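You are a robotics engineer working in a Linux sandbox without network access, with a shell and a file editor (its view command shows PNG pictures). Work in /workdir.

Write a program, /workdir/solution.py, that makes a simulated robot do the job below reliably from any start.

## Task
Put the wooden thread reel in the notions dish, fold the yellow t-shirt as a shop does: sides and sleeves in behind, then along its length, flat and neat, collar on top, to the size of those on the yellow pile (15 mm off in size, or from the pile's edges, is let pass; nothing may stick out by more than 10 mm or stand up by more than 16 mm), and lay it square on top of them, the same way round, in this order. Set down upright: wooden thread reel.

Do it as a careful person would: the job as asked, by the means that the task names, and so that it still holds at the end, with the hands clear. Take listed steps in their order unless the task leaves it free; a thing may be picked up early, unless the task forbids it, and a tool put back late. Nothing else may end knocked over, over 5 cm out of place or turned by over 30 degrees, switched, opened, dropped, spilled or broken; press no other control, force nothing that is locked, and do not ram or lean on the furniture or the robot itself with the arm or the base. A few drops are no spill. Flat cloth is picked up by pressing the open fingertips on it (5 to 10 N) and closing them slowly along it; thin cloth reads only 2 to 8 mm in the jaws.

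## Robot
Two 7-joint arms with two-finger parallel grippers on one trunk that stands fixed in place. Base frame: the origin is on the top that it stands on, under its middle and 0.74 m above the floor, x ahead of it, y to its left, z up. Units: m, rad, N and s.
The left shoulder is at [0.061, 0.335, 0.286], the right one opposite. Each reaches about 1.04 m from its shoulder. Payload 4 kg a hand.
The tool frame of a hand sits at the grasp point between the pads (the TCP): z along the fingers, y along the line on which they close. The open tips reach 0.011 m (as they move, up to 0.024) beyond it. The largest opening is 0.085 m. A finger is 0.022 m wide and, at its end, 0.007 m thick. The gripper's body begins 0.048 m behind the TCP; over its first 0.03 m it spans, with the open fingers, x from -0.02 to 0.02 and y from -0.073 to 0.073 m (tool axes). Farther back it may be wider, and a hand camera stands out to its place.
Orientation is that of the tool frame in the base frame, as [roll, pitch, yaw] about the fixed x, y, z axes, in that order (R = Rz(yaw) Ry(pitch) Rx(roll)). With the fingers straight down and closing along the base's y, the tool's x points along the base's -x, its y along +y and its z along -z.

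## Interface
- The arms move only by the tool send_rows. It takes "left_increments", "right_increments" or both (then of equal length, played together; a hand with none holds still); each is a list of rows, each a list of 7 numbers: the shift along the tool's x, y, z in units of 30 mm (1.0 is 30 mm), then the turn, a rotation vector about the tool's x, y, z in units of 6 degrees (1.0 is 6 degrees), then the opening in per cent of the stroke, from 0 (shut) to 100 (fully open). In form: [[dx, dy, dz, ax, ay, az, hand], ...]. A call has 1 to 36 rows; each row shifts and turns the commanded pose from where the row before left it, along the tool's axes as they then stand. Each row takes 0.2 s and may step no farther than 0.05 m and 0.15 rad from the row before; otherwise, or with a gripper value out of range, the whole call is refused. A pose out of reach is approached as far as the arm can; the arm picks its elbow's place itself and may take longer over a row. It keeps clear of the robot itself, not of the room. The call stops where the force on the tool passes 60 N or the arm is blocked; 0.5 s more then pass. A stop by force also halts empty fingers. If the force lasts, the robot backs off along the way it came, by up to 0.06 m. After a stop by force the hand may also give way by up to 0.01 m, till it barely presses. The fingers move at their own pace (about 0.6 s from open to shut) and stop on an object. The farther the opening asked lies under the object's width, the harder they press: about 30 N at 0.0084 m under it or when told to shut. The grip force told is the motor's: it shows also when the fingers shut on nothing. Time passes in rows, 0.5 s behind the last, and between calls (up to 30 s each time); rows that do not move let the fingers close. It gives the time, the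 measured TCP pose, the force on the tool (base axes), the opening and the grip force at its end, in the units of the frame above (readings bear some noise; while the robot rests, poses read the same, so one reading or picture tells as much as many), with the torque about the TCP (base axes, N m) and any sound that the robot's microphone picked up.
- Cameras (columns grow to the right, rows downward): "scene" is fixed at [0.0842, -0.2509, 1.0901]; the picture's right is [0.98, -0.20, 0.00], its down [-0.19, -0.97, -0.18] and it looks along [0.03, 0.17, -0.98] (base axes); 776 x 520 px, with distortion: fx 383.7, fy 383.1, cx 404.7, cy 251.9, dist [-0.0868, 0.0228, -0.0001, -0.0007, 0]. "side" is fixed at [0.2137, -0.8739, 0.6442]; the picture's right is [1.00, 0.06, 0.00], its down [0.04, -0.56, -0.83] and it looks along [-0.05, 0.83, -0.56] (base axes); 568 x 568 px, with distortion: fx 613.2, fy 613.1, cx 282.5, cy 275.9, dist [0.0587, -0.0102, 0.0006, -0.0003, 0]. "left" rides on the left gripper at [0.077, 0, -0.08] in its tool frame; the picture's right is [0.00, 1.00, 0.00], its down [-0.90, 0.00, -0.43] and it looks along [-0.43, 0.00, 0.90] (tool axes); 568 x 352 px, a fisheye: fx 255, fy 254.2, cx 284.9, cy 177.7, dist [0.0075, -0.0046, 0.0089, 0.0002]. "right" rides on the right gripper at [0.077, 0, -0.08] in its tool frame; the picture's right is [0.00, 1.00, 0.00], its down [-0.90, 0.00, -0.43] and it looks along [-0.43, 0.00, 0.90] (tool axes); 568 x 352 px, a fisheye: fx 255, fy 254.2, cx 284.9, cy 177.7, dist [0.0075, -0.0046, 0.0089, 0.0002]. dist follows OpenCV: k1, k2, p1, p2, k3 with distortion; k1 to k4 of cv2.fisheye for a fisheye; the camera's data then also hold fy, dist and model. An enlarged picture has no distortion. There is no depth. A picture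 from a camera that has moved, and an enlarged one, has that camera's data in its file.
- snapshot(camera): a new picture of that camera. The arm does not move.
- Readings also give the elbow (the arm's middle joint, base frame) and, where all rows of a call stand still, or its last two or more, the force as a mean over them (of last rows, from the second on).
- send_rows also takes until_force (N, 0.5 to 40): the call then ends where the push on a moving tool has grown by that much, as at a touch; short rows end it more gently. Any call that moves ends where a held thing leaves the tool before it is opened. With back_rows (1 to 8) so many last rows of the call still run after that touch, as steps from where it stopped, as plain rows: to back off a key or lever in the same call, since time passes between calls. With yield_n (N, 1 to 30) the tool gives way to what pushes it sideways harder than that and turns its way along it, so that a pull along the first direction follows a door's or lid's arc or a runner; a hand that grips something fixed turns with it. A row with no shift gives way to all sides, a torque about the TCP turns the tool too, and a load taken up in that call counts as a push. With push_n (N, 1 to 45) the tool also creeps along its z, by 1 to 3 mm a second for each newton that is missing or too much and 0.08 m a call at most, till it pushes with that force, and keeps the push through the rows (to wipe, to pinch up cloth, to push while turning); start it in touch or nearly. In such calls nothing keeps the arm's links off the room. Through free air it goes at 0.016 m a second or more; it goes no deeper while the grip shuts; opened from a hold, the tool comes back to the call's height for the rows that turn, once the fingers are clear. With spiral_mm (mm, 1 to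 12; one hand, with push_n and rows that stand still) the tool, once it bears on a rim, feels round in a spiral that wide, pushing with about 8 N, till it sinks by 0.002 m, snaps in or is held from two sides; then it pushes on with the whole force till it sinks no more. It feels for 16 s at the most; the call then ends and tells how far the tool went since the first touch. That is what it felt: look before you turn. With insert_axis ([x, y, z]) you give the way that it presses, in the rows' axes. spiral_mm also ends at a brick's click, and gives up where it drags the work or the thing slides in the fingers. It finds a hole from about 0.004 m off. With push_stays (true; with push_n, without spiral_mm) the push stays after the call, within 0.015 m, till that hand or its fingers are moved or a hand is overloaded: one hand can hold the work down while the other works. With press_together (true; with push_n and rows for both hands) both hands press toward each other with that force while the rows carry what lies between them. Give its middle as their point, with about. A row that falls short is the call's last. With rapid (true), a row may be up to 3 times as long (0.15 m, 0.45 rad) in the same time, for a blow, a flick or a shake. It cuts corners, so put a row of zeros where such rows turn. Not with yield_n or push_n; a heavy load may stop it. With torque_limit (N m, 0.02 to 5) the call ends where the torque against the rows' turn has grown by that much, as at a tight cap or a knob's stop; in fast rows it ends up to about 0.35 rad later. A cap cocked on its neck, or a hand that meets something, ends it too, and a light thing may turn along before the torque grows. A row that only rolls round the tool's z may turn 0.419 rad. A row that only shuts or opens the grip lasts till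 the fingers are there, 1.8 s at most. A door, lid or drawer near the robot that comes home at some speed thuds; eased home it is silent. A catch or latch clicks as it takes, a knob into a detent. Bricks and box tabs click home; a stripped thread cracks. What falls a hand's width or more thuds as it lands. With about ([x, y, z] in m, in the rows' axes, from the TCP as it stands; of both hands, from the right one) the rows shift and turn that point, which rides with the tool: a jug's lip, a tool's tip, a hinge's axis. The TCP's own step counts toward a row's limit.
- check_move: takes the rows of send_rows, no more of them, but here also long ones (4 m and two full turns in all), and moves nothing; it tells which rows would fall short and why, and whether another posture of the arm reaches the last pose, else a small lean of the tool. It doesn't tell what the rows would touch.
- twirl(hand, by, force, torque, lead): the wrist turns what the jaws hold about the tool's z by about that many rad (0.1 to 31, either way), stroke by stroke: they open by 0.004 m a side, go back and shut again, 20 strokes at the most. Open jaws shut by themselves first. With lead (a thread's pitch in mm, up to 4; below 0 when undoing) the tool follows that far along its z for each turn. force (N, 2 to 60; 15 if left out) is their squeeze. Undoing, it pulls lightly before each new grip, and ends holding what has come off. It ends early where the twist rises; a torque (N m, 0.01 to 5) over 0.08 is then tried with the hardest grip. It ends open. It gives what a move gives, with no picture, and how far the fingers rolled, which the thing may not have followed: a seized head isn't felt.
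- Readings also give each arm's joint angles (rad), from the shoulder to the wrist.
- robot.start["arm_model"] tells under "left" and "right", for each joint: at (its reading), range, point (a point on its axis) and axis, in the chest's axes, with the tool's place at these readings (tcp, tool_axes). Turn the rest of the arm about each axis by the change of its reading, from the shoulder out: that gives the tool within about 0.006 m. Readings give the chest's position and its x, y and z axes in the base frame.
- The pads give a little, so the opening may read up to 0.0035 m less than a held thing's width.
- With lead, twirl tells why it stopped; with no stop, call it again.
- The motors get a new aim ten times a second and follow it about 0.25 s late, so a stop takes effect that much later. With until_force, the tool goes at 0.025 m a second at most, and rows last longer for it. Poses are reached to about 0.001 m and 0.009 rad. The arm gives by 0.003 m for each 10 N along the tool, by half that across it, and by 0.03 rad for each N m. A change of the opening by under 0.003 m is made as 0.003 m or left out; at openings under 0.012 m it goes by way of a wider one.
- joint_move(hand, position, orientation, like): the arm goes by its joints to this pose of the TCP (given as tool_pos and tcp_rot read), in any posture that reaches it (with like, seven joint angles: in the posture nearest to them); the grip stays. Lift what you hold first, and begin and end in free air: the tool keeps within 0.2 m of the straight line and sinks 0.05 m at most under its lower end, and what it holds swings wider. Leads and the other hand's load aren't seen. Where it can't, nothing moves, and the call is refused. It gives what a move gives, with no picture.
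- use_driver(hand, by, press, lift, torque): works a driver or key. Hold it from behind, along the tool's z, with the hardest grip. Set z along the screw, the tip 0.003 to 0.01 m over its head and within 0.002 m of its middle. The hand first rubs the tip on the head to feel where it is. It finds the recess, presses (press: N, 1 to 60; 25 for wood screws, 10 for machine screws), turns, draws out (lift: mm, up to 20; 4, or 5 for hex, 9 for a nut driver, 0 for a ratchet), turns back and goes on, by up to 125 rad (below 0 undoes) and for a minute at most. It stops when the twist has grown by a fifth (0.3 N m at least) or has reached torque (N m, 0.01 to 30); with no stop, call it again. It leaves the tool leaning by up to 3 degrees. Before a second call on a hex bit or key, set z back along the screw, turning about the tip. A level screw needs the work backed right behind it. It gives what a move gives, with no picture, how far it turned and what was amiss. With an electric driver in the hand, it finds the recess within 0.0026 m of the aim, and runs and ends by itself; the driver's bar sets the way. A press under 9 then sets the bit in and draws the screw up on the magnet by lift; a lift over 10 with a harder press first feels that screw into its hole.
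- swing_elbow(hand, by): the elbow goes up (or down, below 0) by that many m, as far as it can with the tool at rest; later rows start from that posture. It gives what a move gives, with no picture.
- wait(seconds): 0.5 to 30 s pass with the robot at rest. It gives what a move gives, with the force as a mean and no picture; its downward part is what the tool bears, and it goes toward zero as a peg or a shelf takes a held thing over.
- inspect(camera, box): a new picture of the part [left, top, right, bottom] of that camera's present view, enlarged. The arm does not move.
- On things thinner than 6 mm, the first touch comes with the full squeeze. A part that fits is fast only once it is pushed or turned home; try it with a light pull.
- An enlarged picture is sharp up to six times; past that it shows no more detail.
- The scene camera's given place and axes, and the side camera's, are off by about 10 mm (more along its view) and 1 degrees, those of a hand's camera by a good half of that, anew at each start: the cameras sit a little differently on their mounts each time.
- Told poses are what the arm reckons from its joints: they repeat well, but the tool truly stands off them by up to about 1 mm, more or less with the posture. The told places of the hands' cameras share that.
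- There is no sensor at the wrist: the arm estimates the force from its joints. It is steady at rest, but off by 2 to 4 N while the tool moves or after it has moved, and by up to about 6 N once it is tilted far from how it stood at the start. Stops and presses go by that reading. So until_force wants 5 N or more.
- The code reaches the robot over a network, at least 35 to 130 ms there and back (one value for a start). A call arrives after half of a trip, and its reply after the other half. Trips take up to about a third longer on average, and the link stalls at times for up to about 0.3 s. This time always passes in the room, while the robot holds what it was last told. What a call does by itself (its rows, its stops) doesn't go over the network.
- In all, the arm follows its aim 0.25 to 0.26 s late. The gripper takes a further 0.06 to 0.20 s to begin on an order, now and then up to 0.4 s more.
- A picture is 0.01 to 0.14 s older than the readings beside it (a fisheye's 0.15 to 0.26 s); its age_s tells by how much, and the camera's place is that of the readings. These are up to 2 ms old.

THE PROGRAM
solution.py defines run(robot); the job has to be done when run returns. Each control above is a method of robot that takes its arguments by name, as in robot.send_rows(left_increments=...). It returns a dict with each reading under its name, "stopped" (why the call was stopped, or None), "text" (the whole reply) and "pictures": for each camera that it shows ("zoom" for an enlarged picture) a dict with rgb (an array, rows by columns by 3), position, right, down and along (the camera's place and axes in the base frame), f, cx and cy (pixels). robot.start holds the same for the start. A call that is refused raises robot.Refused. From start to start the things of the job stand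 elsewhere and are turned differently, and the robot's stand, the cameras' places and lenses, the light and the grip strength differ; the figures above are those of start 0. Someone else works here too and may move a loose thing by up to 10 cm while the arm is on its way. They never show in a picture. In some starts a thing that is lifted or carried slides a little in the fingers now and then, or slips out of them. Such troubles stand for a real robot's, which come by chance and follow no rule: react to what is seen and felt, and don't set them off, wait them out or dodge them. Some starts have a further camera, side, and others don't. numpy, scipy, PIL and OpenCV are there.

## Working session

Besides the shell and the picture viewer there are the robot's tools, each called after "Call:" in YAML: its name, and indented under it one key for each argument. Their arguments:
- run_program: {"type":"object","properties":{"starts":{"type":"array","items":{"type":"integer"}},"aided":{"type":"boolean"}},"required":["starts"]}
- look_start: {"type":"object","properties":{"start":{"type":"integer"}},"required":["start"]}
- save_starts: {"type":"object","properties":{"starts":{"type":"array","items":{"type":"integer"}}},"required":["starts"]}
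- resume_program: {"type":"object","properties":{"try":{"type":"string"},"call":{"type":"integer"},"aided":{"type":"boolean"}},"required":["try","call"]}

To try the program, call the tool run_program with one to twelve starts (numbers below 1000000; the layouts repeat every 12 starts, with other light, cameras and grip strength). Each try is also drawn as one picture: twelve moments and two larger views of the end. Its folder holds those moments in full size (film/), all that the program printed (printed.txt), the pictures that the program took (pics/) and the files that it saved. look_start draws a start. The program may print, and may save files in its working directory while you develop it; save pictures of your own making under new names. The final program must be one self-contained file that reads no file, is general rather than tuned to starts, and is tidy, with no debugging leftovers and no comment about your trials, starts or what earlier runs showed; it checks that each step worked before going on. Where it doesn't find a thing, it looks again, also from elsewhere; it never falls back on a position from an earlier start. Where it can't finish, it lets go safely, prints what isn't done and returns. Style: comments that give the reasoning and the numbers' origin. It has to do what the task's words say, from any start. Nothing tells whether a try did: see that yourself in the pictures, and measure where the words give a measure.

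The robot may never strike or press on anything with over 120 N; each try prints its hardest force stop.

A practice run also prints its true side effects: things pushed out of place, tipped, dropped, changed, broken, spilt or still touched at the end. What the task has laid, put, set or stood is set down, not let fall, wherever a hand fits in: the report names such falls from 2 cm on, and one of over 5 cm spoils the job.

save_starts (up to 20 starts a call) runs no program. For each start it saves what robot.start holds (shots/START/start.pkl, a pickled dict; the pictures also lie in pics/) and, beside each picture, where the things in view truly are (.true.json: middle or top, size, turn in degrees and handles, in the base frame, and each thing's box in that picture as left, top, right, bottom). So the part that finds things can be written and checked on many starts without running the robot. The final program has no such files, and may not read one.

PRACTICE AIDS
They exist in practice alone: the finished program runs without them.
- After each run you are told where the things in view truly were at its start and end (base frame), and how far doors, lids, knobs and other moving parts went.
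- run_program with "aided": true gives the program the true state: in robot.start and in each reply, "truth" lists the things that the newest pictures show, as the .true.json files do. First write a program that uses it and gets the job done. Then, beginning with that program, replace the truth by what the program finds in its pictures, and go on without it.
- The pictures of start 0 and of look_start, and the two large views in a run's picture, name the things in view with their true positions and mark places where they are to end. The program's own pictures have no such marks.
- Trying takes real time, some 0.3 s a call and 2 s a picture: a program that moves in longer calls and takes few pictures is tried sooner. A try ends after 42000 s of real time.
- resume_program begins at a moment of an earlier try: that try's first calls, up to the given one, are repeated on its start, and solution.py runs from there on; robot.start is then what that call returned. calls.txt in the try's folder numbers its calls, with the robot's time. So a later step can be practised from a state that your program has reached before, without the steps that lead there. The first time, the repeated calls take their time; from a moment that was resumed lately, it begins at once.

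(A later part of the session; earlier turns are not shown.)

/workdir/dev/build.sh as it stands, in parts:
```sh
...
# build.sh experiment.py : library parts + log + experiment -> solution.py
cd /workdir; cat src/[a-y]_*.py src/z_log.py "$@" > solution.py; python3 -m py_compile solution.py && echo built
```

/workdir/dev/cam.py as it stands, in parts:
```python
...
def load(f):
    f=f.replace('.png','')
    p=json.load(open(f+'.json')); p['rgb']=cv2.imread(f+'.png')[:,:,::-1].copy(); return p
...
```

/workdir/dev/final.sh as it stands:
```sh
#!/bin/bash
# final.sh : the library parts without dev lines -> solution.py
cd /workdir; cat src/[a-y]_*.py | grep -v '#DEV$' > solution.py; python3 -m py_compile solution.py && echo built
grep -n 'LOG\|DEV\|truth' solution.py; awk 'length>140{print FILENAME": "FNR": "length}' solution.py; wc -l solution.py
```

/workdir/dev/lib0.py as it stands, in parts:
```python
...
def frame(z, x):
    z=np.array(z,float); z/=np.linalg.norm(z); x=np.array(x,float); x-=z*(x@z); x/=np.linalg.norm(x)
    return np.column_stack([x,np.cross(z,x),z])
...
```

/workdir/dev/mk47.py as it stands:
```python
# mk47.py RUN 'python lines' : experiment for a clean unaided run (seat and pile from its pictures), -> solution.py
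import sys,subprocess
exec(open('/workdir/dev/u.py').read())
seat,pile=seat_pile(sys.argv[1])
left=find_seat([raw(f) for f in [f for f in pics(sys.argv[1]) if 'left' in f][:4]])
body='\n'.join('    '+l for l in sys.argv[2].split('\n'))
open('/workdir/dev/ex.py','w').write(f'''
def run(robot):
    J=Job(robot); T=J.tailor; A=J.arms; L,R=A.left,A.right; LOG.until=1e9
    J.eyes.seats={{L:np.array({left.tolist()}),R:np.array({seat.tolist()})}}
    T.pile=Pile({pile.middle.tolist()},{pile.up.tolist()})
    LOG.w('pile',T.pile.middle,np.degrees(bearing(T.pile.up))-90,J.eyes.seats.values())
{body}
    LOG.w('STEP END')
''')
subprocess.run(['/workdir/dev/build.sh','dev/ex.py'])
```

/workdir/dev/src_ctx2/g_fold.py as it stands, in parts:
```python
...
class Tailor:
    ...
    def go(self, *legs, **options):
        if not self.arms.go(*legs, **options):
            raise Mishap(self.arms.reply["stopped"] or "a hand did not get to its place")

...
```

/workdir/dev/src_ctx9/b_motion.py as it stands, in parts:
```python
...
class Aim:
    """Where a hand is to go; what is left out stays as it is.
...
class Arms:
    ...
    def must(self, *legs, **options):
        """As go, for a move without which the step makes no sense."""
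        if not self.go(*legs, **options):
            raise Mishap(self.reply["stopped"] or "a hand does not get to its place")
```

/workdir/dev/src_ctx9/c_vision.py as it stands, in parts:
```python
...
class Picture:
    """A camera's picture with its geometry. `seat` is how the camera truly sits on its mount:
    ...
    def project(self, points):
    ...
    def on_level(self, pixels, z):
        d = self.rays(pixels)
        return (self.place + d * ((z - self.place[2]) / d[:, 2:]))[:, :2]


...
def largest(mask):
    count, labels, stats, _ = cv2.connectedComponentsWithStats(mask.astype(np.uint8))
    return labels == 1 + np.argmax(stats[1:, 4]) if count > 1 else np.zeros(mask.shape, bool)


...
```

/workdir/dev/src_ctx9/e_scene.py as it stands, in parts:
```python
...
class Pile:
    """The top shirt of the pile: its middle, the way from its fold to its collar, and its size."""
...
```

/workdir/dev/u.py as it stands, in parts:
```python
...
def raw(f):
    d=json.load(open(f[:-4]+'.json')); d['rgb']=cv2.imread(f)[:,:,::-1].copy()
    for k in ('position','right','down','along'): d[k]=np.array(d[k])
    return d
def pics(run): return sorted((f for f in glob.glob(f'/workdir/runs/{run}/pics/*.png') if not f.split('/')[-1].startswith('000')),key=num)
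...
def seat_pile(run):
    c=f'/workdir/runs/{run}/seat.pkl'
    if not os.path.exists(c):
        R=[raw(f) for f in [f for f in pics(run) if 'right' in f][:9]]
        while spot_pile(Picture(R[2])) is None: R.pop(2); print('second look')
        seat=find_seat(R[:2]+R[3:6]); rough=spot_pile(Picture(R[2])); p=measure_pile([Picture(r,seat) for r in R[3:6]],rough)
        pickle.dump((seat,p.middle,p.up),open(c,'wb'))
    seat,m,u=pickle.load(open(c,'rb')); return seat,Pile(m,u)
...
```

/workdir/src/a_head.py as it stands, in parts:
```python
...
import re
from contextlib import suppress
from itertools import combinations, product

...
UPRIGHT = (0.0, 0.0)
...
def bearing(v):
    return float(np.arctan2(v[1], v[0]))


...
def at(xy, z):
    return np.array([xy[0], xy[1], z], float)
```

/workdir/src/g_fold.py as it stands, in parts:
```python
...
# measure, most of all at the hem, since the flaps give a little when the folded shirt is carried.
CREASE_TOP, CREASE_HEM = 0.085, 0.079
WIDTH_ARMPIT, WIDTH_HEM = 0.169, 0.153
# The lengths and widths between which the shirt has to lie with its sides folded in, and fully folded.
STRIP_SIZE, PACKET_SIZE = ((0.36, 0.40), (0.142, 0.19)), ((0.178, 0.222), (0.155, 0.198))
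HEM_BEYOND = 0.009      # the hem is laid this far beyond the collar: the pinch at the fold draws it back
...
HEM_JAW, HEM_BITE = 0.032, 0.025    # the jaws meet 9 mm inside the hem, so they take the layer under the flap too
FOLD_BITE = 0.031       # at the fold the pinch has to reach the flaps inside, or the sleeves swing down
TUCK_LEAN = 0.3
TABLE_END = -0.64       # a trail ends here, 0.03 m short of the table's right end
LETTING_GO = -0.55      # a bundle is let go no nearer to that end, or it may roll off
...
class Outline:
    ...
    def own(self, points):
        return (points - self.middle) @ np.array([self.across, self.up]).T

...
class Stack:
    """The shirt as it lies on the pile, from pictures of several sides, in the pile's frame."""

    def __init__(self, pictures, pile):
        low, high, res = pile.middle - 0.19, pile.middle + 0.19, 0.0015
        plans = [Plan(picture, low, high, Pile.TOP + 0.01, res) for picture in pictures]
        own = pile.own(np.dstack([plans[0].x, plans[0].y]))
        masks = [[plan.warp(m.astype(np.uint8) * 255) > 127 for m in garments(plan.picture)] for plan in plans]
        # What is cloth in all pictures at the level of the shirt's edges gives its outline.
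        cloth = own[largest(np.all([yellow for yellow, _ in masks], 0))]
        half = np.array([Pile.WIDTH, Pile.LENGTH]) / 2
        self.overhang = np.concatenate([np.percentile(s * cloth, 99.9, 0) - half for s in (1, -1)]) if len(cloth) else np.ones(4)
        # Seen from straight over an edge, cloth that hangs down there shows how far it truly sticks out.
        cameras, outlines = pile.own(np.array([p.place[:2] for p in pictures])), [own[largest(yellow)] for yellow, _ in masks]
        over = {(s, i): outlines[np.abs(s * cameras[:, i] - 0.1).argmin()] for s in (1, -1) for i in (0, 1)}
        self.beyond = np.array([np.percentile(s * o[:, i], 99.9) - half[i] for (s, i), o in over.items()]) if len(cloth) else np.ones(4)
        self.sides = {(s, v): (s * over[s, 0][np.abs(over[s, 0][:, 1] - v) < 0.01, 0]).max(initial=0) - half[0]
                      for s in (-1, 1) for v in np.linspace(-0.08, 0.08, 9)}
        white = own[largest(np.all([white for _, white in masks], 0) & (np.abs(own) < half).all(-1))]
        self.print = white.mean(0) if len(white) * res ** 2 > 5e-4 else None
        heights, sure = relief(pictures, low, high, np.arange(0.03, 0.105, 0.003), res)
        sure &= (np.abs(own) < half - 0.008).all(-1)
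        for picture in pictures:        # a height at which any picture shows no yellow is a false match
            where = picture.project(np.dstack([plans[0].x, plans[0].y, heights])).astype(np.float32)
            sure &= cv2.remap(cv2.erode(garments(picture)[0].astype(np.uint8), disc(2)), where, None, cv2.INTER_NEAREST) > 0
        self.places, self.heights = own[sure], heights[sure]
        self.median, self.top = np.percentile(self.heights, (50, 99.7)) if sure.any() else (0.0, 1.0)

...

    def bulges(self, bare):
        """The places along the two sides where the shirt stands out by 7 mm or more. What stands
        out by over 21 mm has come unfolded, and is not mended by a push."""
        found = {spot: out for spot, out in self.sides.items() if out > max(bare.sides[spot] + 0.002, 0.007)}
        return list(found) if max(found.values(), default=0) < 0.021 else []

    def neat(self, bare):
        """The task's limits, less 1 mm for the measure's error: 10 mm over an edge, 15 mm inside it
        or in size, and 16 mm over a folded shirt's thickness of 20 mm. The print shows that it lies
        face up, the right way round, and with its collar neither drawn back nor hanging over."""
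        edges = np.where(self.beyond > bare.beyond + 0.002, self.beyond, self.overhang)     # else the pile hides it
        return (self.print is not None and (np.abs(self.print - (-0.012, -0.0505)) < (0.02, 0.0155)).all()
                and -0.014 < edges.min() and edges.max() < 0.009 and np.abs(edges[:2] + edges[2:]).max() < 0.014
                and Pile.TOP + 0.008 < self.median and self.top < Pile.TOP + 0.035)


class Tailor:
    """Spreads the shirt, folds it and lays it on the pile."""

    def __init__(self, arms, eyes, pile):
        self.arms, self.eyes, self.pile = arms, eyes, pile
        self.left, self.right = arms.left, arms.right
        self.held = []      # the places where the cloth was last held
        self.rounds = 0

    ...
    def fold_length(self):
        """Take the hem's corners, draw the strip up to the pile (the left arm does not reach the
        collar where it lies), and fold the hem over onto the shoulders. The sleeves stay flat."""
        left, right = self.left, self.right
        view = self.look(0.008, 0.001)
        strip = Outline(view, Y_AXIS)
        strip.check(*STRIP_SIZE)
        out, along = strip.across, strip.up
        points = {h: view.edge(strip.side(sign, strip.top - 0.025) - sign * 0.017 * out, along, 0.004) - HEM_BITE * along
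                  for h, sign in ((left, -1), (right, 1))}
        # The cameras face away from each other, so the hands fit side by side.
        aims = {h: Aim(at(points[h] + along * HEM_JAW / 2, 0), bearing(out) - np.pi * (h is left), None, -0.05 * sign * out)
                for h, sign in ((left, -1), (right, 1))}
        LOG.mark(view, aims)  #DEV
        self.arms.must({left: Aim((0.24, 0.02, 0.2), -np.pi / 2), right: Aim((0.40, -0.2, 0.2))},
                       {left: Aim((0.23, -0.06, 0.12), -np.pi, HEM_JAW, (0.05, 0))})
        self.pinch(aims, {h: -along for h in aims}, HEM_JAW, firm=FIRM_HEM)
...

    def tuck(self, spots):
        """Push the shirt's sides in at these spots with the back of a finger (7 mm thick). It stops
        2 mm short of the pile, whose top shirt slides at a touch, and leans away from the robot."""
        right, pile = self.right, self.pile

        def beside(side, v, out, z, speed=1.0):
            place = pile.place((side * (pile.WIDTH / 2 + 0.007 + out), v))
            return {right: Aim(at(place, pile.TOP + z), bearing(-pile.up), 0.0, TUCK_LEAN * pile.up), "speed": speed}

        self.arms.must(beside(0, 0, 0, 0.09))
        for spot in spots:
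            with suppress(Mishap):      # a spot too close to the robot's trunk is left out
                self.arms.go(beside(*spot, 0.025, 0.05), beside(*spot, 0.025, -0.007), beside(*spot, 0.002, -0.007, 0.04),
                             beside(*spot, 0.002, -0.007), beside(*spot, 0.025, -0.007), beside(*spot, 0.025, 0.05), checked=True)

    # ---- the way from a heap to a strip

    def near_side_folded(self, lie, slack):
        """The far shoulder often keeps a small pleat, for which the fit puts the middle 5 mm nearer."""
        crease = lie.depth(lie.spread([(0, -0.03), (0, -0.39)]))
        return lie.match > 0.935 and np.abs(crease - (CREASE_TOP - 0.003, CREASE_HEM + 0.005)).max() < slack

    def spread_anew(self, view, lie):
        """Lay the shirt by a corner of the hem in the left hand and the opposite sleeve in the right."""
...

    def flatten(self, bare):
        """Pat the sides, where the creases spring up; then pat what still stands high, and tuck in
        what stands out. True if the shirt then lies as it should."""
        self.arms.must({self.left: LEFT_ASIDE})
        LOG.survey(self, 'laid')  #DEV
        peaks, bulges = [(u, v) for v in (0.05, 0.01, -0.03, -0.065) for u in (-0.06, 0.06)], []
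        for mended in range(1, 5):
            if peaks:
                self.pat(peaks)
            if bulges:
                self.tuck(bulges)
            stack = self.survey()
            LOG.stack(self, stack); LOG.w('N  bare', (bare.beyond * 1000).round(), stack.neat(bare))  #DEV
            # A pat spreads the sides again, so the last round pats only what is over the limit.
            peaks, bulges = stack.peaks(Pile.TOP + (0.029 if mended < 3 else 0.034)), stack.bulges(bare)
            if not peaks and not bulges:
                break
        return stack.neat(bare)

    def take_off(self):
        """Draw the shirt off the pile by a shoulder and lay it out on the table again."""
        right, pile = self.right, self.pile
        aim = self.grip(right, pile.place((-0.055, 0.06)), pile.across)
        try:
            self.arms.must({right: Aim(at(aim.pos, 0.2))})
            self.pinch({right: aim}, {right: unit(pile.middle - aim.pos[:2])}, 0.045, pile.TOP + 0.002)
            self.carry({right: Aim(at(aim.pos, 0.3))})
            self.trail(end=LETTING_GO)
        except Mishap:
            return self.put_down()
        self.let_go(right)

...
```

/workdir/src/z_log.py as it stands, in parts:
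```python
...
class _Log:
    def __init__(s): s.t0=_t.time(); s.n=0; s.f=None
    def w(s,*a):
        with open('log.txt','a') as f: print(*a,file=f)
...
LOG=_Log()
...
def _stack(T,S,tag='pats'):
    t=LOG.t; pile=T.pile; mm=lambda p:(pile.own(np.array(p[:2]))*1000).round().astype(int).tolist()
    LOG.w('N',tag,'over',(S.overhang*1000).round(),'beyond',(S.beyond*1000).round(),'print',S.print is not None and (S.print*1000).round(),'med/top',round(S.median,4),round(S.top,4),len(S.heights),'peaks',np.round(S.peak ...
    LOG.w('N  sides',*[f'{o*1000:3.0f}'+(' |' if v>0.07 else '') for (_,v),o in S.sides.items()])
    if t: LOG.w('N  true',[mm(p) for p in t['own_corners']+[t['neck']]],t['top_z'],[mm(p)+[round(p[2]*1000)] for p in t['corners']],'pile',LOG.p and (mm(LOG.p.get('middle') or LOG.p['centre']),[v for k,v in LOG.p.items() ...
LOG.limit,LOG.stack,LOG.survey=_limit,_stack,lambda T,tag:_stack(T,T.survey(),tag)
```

View /workdir/pics/a.png

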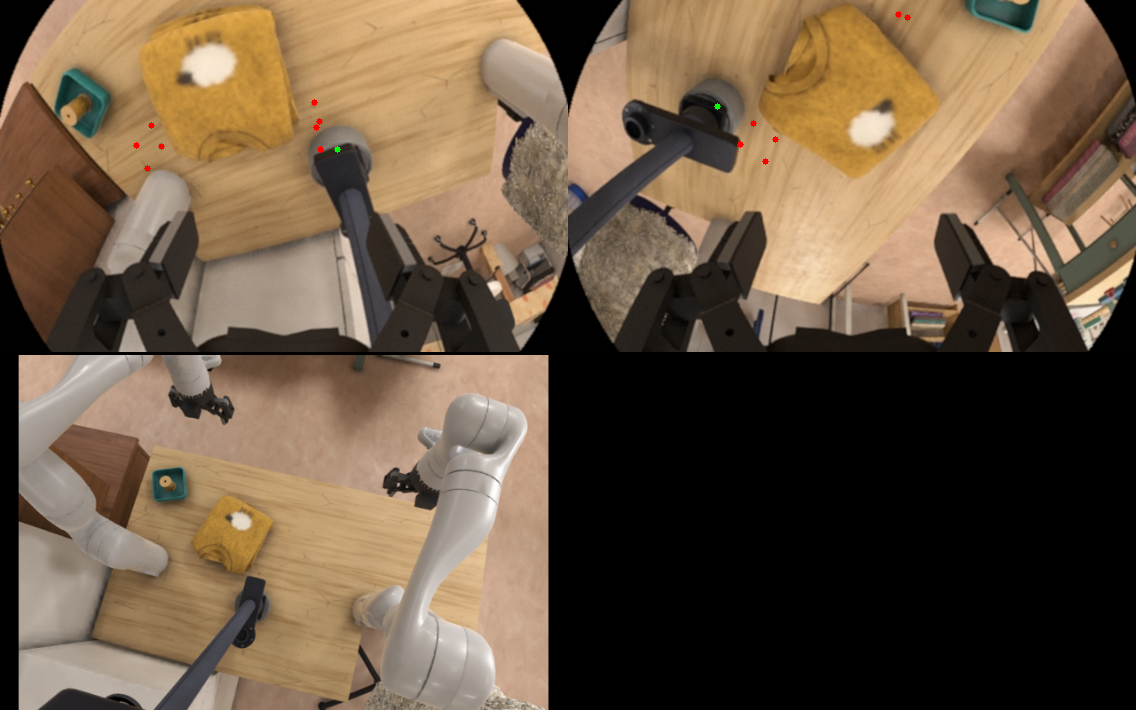

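```bash
cd /workdir; python3 - <<'E'
p='src/g_fold.py'; s=open(p).read()
s=s.replace("TUCK_LEAN = 0.3\n","").replace("TUCK_LEAN * pile.up","0.4 * pile.up")
s=s.replace("2 mm short of the pile, whose top shirt slides at a touch, and leans away from the robot.","2 mm short of the pile, whose top shirt slides at a touch. The hand leans away from the trunk.")
s=s.replace("pile.TOP + z), bearing(-pile.up), 0.0, 0.4","pile.TOP + z), bearing(-pile.up), 0.0, 0.4")
open(p,'w').write(s)
E
dev/final.sh; python3 - <<'E' > /tmp/bare.txt
import os; os.environ['CUR']='1'
exec(open('/workdir/dev/u.py').read())
seat,pile=seat_pile('049_start81'); F=[f for f in pics('049_start81') if 'right' in f]
S=Stack([Picture(raw(f),seat) for f in F[3:6]],pile)
print(f"import types; bare=types.SimpleNamespace(beyond=np.array({S.beyond.tolist()}),sides=dict(zip(product((-1,1),np.linspace(-0.08,0.08,9)),{[float(round(v,4)) for v in S.sides.values()]})))")
E
cat /tmp/bare.txt; python3 dev/mk47.py 049_start81 "$(cat /tmp/bare.txt)
print(T.flatten(bare))
for p in ((0.07,0.0,0.034),(0.055,0,0.034),(0.03,0,0.034)):
    try: A.in_reach=lambda call:LOG.w('N probe',p,robot.check_move(**call)['text'][:150]); A.go({R:Aim((0.15,0,0.12),0.0,0.0,(-0.4,0))},{R:Aim(at(p,0.09))},{R:Aim(p)},checked=True)
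    except Mishap: pass"
```

```text
built
1666 solution.py
import types; bare=types.SimpleNamespace(beyond=np.array([0.003793386026744408, -0.0066707879700620976, -0.0016057742461635521, -0.00016809883625490407]),sides=dict(zip(product((-1,1),np.linspace(-0.08,0.08,9)),[-0.0053, -0.0047, -0.0059, -0.0036, -0.0014, -0.0008, -0.0005, -0.0035, -0.0275, -0.008, -0.0059, -0.0038, -0.0013, 0.0012, 0.0026, 0.0041, 0.0053, -0.0007])))
built
```

Call:
resume_program:
  try: "049_start81"
  call: 186
  aided: true

```text
start 81: the program ran to its end; ended at 514 s after 94 calls; force stops 0; side effects: none; picture: runs/053_start81/film.png
truly, at the start (base frame, m): wooden thread reel middle [0.174, 0.385, 0.025], turned 64.0 degrees; notions dish top [0.284, 0.309, 0.004], turned 98.0 degrees; yellow t-shirt middle [0.271, -0.165, 0.029], its own corners (two of the hem, then the upper outer ends) [[0.334, -0.159, 0.002], [0.297, -0.215, 0.002], [0.254, -0.25, 0.004], [0.255, -0.133, 0.001]], the middle of its top edge [0.246, -0.222, 0.027], 21% lying open; folded yellow t-shirt middle [0.214, 0.108, 0.03], turned 67.0 degrees; folded yellow t-shirt middle [0.227, 0.113, 0.01], turned 64.0 degrees; notions dish middle [0.284, 0.309, 0.014], turned 98.0 degrees
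truly, at the end (base frame, m): wooden thread reel middle [0.279, 0.312, 0.029], turned 39.0 degrees; notions dish top [0.284, 0.309, 0.004], turned 98.0 degrees; yellow t-shirt middle [0.228, 0.105, 0.052], its own corners (two of the hem, then the upper outer ends) [[0.114, 0.073, 0.042], [0.157, 0.173, 0.05], [0.195, 0.108, 0.046], [0.223, 0.164, 0.06]], the middle of its top edge [0.138, 0.144, 0.048], 30% lying open; folded yellow t-shirt middle [0.215, 0.108, 0.03], turned 67.0 degrees; folded yellow t-shirt middle [0.227, 0.113, 0.01], turned 64.0 degrees; notions dish middle [0.284, 0.309, 0.014], turned 98.0 degrees; red beads drawer middle [0.195, 0.6, 0.17], slid to 0.0 (shut 0.0, open 0.129); red buttons drawer middle [0.195, 0.6, 0.078], slid to 0.0 (shut 0.0, open 0.129)
truly, parts that move: red beads drawer slides from 0 (shut) to 129 (open) mm: 0 at the start, 0 to 0 on the way, 0 at the end; red buttons drawer slides from 0 (shut) to 129 (open) mm: 0 at the start, 0 to 0 on the way, 0 at the end; red thread drawer slides from 0 (shut) to 129 (open) mm: 0 at the start, 0 to 0 on the way, 0 at the end; pink beads drawer slides from 0 (shut) to 129 (open) mm: 0 at the start, 0 to 0 on the way, 0 at the end
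False
```

```bash
cd /workdir; grep "^N\|CHECK\|>>" runs/053_start81/log.txt | cut -c1-220 | sed 's/peaks.*//'; grep "^\[" runs/053_start81/log.txt | grep -v "arrived=True" | head
```

```text
N laid over [ 5. -9.  7.  2.] beyond [ 8. -6. 12.  3.] print [-19. -56.] med/top 0.0653 0.0818 7869 
N  sides  -5  -3   0   1   5  10  13  13   0 |  -6  -4  -0   1   4   8   9   9 -12 |
N  true [[-73, 78], [36, 77], [-8, 16], [54, 14], [0, 85]] 0.081 [[-103, 67, 41], [-73, -91, 70], [82, -87, 61], [99, 62, 45]] pile ([0, -1], [])
N pats over [  3. -12.   8.   2.] beyond [ 9. -6. 14.  2.] print [-15. -59.] med/top 0.0621 0.0695 8743 
N  sides  -5  -0   2   3   7  10  16  15   0 |  -4  -3  -1   1   5   9  11  10 -11 |
N  true [[-73, 78], [36, 77], [-8, 18], [54, 14], [1, 84]] 0.07 [[-104, 66, 43], [-73, -96, 56], [83, -94, 54], [100, 63, 45]] pile ([0, -1], [])
N  bare [ 4. -7. -2. -0.] False
N pats over [  4. -13.  10.   3.] beyond [ 4. -6. 13.  3.] print [-16. -60.] med/top 0.0628 0.07 8726 
N  sides  -4  -1   1   3   5   7  12  16   9 |  -4  -4  -1   2   2   4   5   6 -13 |
N  true [[-75, 76], [35, 78], [-9, 17], [54, 14], [1, 84]] 0.07 [[-104, 66, 51], [-74, -97, 56], [83, -94, 54], [96, 62, 54]] pile ([-1, -1], [])
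N  bare [ 4. -7. -2. -0.] False
N pats over [  6. -12.   6.   3.] beyond [ 7. -7. 10.  3.] print [-14. -60.] med/top 0.0631 0.0698 8636 
N  sides  -5  -2   0   2   3   5  11  12   2 |  -4  -4  -0   1   3   6   8   8 -12 |
N  true [[-73, 77], [37, 77], [-8, 17], [55, 12], [3, 83]] 0.07 [[-105, 62, 39], [-73, -96, 56], [83, -95, 54], [99, 61, 54]] pile ([0, -1], [])
N  bare [ 4. -7. -2. -0.] False
N pats over [  4. -11.   6.   3.] beyond [ 4. -7.  9.  3.] print [-15. -60.] med/top 0.0631 0.0696 8542 
N  sides  -4  -1   1   3   4   6  10  11   7 |  -3  -3  -2   1   3   4   5   6 -13 |
N  true [[-73, 77], [36, 77], [-9, 16], [54, 13], [2, 83]] 0.07 [[-100, 66, 49], [-73, -97, 56], [83, -94, 54], [96, 61, 55]] pile ([-1, -2], [])
N  bare [ 4. -7. -2. -0.] False
N probe (0.07, 0.0, 0.034) every row is in reach
N probe (0.055, 0, 0.034) every row is in reach
N probe (0.03, 0, 0.034) every row is in reach
```

```bash
cd /workdir; python3 - <<'E'
exec(open('/workdir/dev/u.py').read())
d=pickle.load(open('runs/049_start75/lays2.pkl','rb'))[-1]; seat,_=seat_pile('049_start75')
P=[Picture(raw(f),seat) for f in (d['files'][0],d['files'][2])]
for a,b in (((314,155),(172,137)),((358,145),(165,172))):
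    r=least_squares(lambda X:np.concatenate([P[0].project(X[None])[0]-a,P[1].project(X[None])[0]-b]),[0.04,0,0.08]); print(r.x.round(3),r.fun.round(1))
print(P[0].on_level(np.array([338,126.]),0.0),P[0].on_level(np.array([338,126.]),0.03))
p='src/g_fold.py'; s=open(p).read()
old=s[s.index("        over = {(s, i)"):s.index("        white = own[largest(np.all([white for")]
s=s.replace(old,'''        self.outlines = [outlines[np.abs(s * cameras[:, i] - 0.1).argmin()] for s, i in self.EDGES]
        self.beyond = np.array([np.percentile(s * outline[:, i], 99.9) - half[i]
                                for (s, i), outline in zip(self.EDGES, self.outlines)]) if len(cloth) else np.ones(4)
''')
s=s.replace('''from pictures of several sides, in the pile's frame."""
''','''from pictures of several sides, in the pile's frame."""
    EDGES = (1, 0), (1, 1), (-1, 0), (-1, 1)        # sign and axis of a side, the collar's end, a side, the fold
''')
a=s.index("    def bulges(self, bare):"); b=s.index("    def neat(self")
s=s[:a]+'''    def bulges(self, bare):
        """Spots a little over a finger's width apart wherever a side stands out by 6 mm or more.
        What stands out by over 21 mm has come unfolded, and is not mended by a push."""
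        spots = []
        for (side, axis), outline, out, least in zip(self.EDGES, self.outlines, self.beyond, np.maximum(bare.beyond + 0.002, 0.006)):
            if axis == 0 and least < out < 0.021:
                along = outline[side * outline[:, 0] > Pile.WIDTH / 2 + least, 1]
                spots += [(side, v) for v in np.arange(along.max() - 0.003, along.min() - 0.004, -0.028)]
        return spots[::-1]

'''+s[b:]
a=s.index("    def tuck(self"); b=s.index("    # ---- the way from a heap to a strip")
s=s[:a]+'''    def tuck(self, spots):
        """Push the shirt's sides in at these spots with the back of a finger (7 mm thick). It stops
        2 mm short of the pile, whose top shirt slides at a touch."""
        right, pile = self.right, self.pile

        def beside(side, v, out, z, speed=1.0):
            place = pile.place((side * (pile.WIDTH / 2 + 0.007 + out), v))
            return {right: Aim(at(place, pile.TOP + z), bearing(-pile.up), 0.0, UPRIGHT), "speed": speed}

        self.arms.must(beside(0, 0, 0, 0.09))
        for spot in spots:
            legs = [beside(*spot, *step) for step in ((0.025, 0.05), (0.025, -0.008), (0.002, -0.008, 0.04),
                                                      (0.002, -0.008), (0.025, -0.008), (0.025, 0.05))]
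            if np.linalg.norm(legs[0][right].pos[:2]) > TRUNK_ROOM:
                self.arms.go(*legs)

'''+s[b:]
s=s.replace("TABLE_END = -0.64","TRUNK_ROOM = 0.088      # the trunk's stand reaches 0.055 m from the origin, and the shut hand is 0.06 m wide\nTABLE_END = -0.64")
open(p,'w').write(s)
p='src/a_head.py'; s=open(p).read(); s=s.replace("from contextlib import suppress\n",""); open(p,'w').write(s)
p='src/z_log.py'; s=open(p).read()
s=s.replace("*[f'{o*1000:3.0f}'+(' |' if v>0.07 else '') for (_,v),o in S.sides.items()]","*['%3.0f'%((s*o[np.abs(o[:,1]-v)<0.01,0]).max(initial=0)*1000-90)+(' |' if v>0.07 else '') for s,o in ((-1,S.outlines[2]),(1,S.outlines[0])) for v in np.linspace(-0.08,0.08,9)]").replace("if 'turn' in k","if k=='yaw'")
open(p,'w').write(s)
p='src/g_fold.py'; s=open(p).read()
s=s.replace("            if not peaks and not bulges:","            LOG.w('N  next', np.round(peaks, 3).tolist(), np.round(bulges, 3).tolist())  #DEV\n            if not peaks and not bulges:")
open(p,'w').write(s)
E
dev/final.sh; python3 dev/mk47.py 049_start81 "$(cat /tmp/bare.txt)
print(T.flatten(bare))"
```

```text
[0.071 0.025 0.09 ] [-0.3 -0.3 -0.4  0.1]
[ 0.071 -0.03   0.1  ] [-1.  -1.2 -1.7  0.6]
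[[ 0.04363441 -0.0150464 ]] [[ 0.0617577  -0.01540204]]
built
1671 solution.py
built
```

Call:
resume_program:
  try: "049_start81"
  call: 186
  aided: true

```text
start 81: the program ran to its end; ended at 505 s after 74 calls; force stops 0; side effects: none; picture: runs/054_start81/film.png
truly, at the start (base frame, m): wooden thread reel middle [0.174, 0.385, 0.025], turned 64.0 degrees; notions dish top [0.284, 0.309, 0.004], turned 98.0 degrees; yellow t-shirt middle [0.271, -0.165, 0.029], its own corners (two of the hem, then the upper outer ends) [[0.334, -0.159, 0.002], [0.297, -0.215, 0.002], [0.254, -0.25, 0.004], [0.255, -0.133, 0.001]], the middle of its top edge [0.246, -0.222, 0.027], 21% lying open; folded yellow t-shirt middle [0.214, 0.108, 0.03], turned 67.0 degrees; folded yellow t-shirt middle [0.227, 0.113, 0.01], turned 64.0 degrees; notions dish middle [0.284, 0.309, 0.014], turned 98.0 degrees
truly, at the end (base frame, m): wooden thread reel middle [0.279, 0.312, 0.029], turned 39.0 degrees; notions dish top [0.284, 0.309, 0.004], turned 98.0 degrees; yellow t-shirt middle [0.228, 0.105, 0.052], its own corners (two of the hem, then the upper outer ends) [[0.115, 0.072, 0.042], [0.159, 0.173, 0.05], [0.196, 0.108, 0.046], [0.224, 0.164, 0.06]], the middle of its top edge [0.139, 0.144, 0.048], 30% lying open; folded yellow t-shirt middle [0.216, 0.108, 0.03], turned 67.0 degrees; folded yellow t-shirt middle [0.227, 0.113, 0.01], turned 64.0 degrees; notions dish middle [0.284, 0.309, 0.014], turned 98.0 degrees; red beads drawer middle [0.195, 0.6, 0.17], slid to 0.0 (shut 0.0, open 0.129); red buttons drawer middle [0.195, 0.6, 0.078], slid to 0.0 (shut 0.0, open 0.129)
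truly, parts that move: red beads drawer slides from 0 (shut) to 129 (open) mm: 0 at the start, 0 to 0 on the way, 0 at the end; red buttons drawer slides from 0 (shut) to 129 (open) mm: 0 at the start, 0 to 0 on the way, 0 at the end; red thread drawer slides from 0 (shut) to 129 (open) mm: 0 at the start, 0 to 0 on the way, 0 at the end; pink beads drawer slides from 0 (shut) to 129 (open) mm: 0 at the start, 0 to 0 on the way, 0 at the end
False
```

```bash
cd /workdir; grep "^N\|CHECK\|>>" runs/054_start81/log.txt | cut -c1-220 | sed 's/peaks.*//'; grep "^\[" runs/054_start81/log.txt | grep -v "arrived=True" | head
```

```text
N laid over [ 5. -9.  6.  2.] beyond [ 8. -6. 12.  3.] print [-19. -56.] med/top 0.0647 0.0816 7842 
N  sides  -5  -3   0   1   5  10  13  13   0 |  -6  -3  -0   2   4   8   9  10 -13 |
N  true [[-73, 78], [36, 77], [-8, 16], [54, 14], [0, 85]] 0.081 [[-103, 67, 41], [-73, -91, 70], [82, -87, 61], [99, 62, 45]] pile ([0, -1], [67.0])
N pats over [  3. -11.   8.   2.] beyond [ 9. -5. 14.  2.] print [-15. -59.] med/top 0.062 0.0694 8520 
N  sides  -4  -1   1   3   6  10  15  15   3 |  -4  -4   0   1   6  10  11  10 -12 |
N  true [[-73, 78], [36, 77], [-8, 18], [54, 14], [1, 85]] 0.07 [[-104, 67, 44], [-74, -95, 56], [83, -94, 55], [100, 63, 45]] pile ([0, -1], [67.0])
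N  bare [ 4. -7. -2. -0.] False
N  next [] [[-1.0, 0.008], [-1.0, 0.036], [-1.0, 0.064], [1.0, 0.028], [1.0, 0.056]]
N pats over [  2. -12.   9.   3.] beyond [ 3. -6. 13.  3.] print [-16. -60.] med/top 0.0627 0.07 8558 
N  sides  -5  -1   1   4   5   8  13  16   3 |  -4  -3  -1   3   2   4   4   5 -13 |
N  true [[-76, 76], [34, 77], [-10, 17], [53, 13], [-2, 84]] 0.07 [[-105, 64, 49], [-74, -98, 56], [83, -93, 55], [95, 62, 50]] pile ([-2, -1], [67.0])
N  bare [ 4. -7. -2. -0.] False
N  next [] [[-1.0, 0.01], [-1.0, 0.038], [-1.0, 0.066]]
N pats over [  6. -13.   5.   4.] beyond [ 9. -7.  8.  4.] print [-14. -60.] med/top 0.0622 0.0697 8744 
N  sides  -6  -2  -0   1   3   4   7  11   0 |  -3  -2   1   4   6   8  10  10  -9 |
N  true [[-72, 76], [39, 75], [-6, 16], [57, 12], [4, 83]] 0.07 [[-100, 65, 51], [-73, -96, 56], [84, -96, 55], [100, 59, 50]] pile ([2, -2], [66.0])
N  bare [ 4. -7. -2. -0.] False
N  next [] [[-1.0, 0.064], [1.0, 0.028], [1.0, 0.056]]
N pats over [  4. -13.   8.   4.] beyond [ 6. -7. 11.  4.] print [-15. -61.] med/top 0.0626 0.0696 8635 
N  sides  -5  -1   1   2   4   7  11  13   0 |  -4  -4  -0   3   3   6   7   8 -12 |
N  true [[-73, 76], [37, 75], [-8, 16], [54, 12], [2, 82]] 0.07 [[-103, 64, 51], [-74, -98, 56], [83, -95, 55], [98, 60, 51]] pile ([0, -3], [67.0])
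N  bare [ 4. -7. -2. -0.] False
N  next [] [[-1.0, 0.038], [-1.0, 0.066]]
```

```bash
cd /workdir; cp src/g_fold.py dev/g_fold_tuck.py; python3 - <<'E'
p='src/g_fold.py'; s=open(p).read(); old=open('dev/src_ctx9/g_fold.py').read()
def cut(s,a,b,new=''):
    i=s.index(a); return s[:i]+new+s[s.index(b,i):]
s=cut(s,"    def tuck(self","    # ---- the way from a heap to a strip")
s=cut(s,"    def bulges(self","    def neat(self")
s=cut(s,"TRUNK_ROOM =","TABLE_END =")
s=cut(s,"    def flatten(self","    def take_off(self",old[old.index("    def flatten(self"):old.index("    def take_off(self")])
s=cut(s,"        self.outlines = [outl","        white = own[largest(np.all([white for",old[old.index("        self.beyond = np.array"):old.index("        white = own[largest(np.all([white for")])
s=cut(s,"    EDGES = (1, 0)","\n    def __init__(self, pictures, pile)")
s=cut(s,"    def neat(self","class Tailor:",'''    def neat(self, bare):
        """The task's limits, less 1 to 1.5 mm for the measure's error: 10 mm over an edge, 15 mm inside
        it or in size, and 16 mm over a folded shirt's thickness of 20 mm. The print shows that it lies
        face up, the right way round, and with its collar neither drawn back nor hanging over."""
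        # Where the bare pile reached as far, the view from over that edge shows only the pile.
        edges = np.where(self.beyond > bare.beyond + 0.002, self.beyond, self.overhang)
        return (self.print is not None and (np.abs(self.print - (-0.011, -0.0505)) < (0.02, 0.0155)).all()
                and -0.014 < edges.min() and edges.max() < 0.0085 and np.abs(edges[:2] + edges[2:]).max() < 0.014
                and Pile.TOP + 0.008 < self.median and self.top < Pile.TOP + 0.035)


''')
s=s.replace("CREASE_TOP, CREASE_HEM = 0.085, 0.079","CREASE_TOP, CREASE_HEM = 0.0815, 0.075").replace("WIDTH_ARMPIT, WIDTH_HEM = 0.169, 0.153","WIDTH_ARMPIT, WIDTH_HEM = 0.162, 0.145")
s=s.replace("((0.36, 0.40), (0.142, 0.19)), ((0.178, 0.222), (0.155, 0.198))","((0.36, 0.40), (0.134, 0.183)), ((0.178, 0.222), (0.148, 0.191))")
s=s.replace("- sign * 0.017 * out, along, 0.004) - HEM_BITE","- sign * 0.015 * out, along, 0.004) - HEM_BITE")
open(p,'w').write(s)
p='src/z_log.py'; s=open(p).read(); s='\n'.join(l for l in s.split('\n') if "N  sides" not in l); open(p,'w').write(s)
E
dev/final.sh; diff dev/final_049.py solution.py; grep -n "0\.08[0-9]\|0\.07[0-9]" src/d_shirt.py
```

```text
built
1639 solution.py
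922,923c922,923
< CREASE_TOP, CREASE_HEM = 0.085, 0.079
< WIDTH_ARMPIT, WIDTH_HEM = 0.169, 0.153
---
> CREASE_TOP, CREASE_HEM = 0.0815, 0.075
> WIDTH_ARMPIT, WIDTH_HEM = 0.162, 0.145
925c925
< STRIP_SIZE, PACKET_SIZE = ((0.36, 0.40), (0.142, 0.19)), ((0.178, 0.222), (0.155, 0.198))
---
> STRIP_SIZE, PACKET_SIZE = ((0.36, 0.40), (0.134, 0.183)), ((0.178, 0.222), (0.148, 0.191))
1064,1070c1064,1070
<         """The task's limits: 10 mm over an edge (a picture shows 1 to 3 mm more), 15 mm in size, and
<         16 mm over a folded shirt's thickness of 20 mm. The print shows that it lies face up, the
<         right way round, and with its collar neither drawn back nor hanging over. What the bare pile
<         showed beyond its top shirt does not count."""
<         wider, longer = self.overhang[:2] + self.overhang[2:]
<         return (self.print is not None and (np.abs(self.print - (-0.013, -0.0505)) < (0.022, 0.0155)).all()
<                 and (self.beyond < np.maximum(bare.beyond + 0.002, 0.0115)).all() and max(abs(wider), longer) < 0.013
---
>         """The task's limits, less 1 to 1.5 mm for the measure's error: 10 mm over an edge, 15 mm inside
>         it or in size, and 16 mm over a folded shirt's thickness of 20 mm. The print shows that it lies
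>         face up, the right way round, and with its collar neither drawn back nor hanging over."""
>         # Where the bare pile reached as far, the view from over that edge shows only the pile.
>         edges = np.where(self.beyond > bare.beyond + 0.002, self.beyond, self.overhang)
>         return (self.print is not None and (np.abs(self.print - (-0.011, -0.0505)) < (0.02, 0.0155)).all()
>                 and -0.014 < edges.min() and edges.max() < 0.0085 and np.abs(edges[:2] + edges[2:]).max() < 0.014
1354c1354
<         points = {h: view.edge(strip.side(sign, strip.top - 0.025) - sign * 0.017 * out, along, 0.004) - HEM_BITE * along
---
>         points = {h: view.edge(strip.side(sign, strip.top - 0.025) - sign * 0.015 * out, along, 0.004) - HEM_BITE * along
1424c1424
<         last, near = bearing(pile.across), pile.place((-0.002, pile.LENGTH / 2 + 0.005))
---
>         last, near = bearing(pile.across), pile.place((0, pile.LENGTH / 2 + 0.005))
```

```bash
cd /workdir; timeout 500 python3 dev/t16.py 045_start51 29 2>&1 | tail -2 | cut -c1-200; cp solution.py dev/final_055.py; rm -rf dev/src_ctx9b; cp -r src dev/src_ctx9b
```

```text
006_left 010_left 013_left 017_left 021_left 024_left 033_left 040_left 045_right 049_right 052_right 056_right 059_right 063_right 066_right 071_right 083_right 094_left 108_right 122_right 139_right
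used 36 of 36 311.8 6.223832845687866
```

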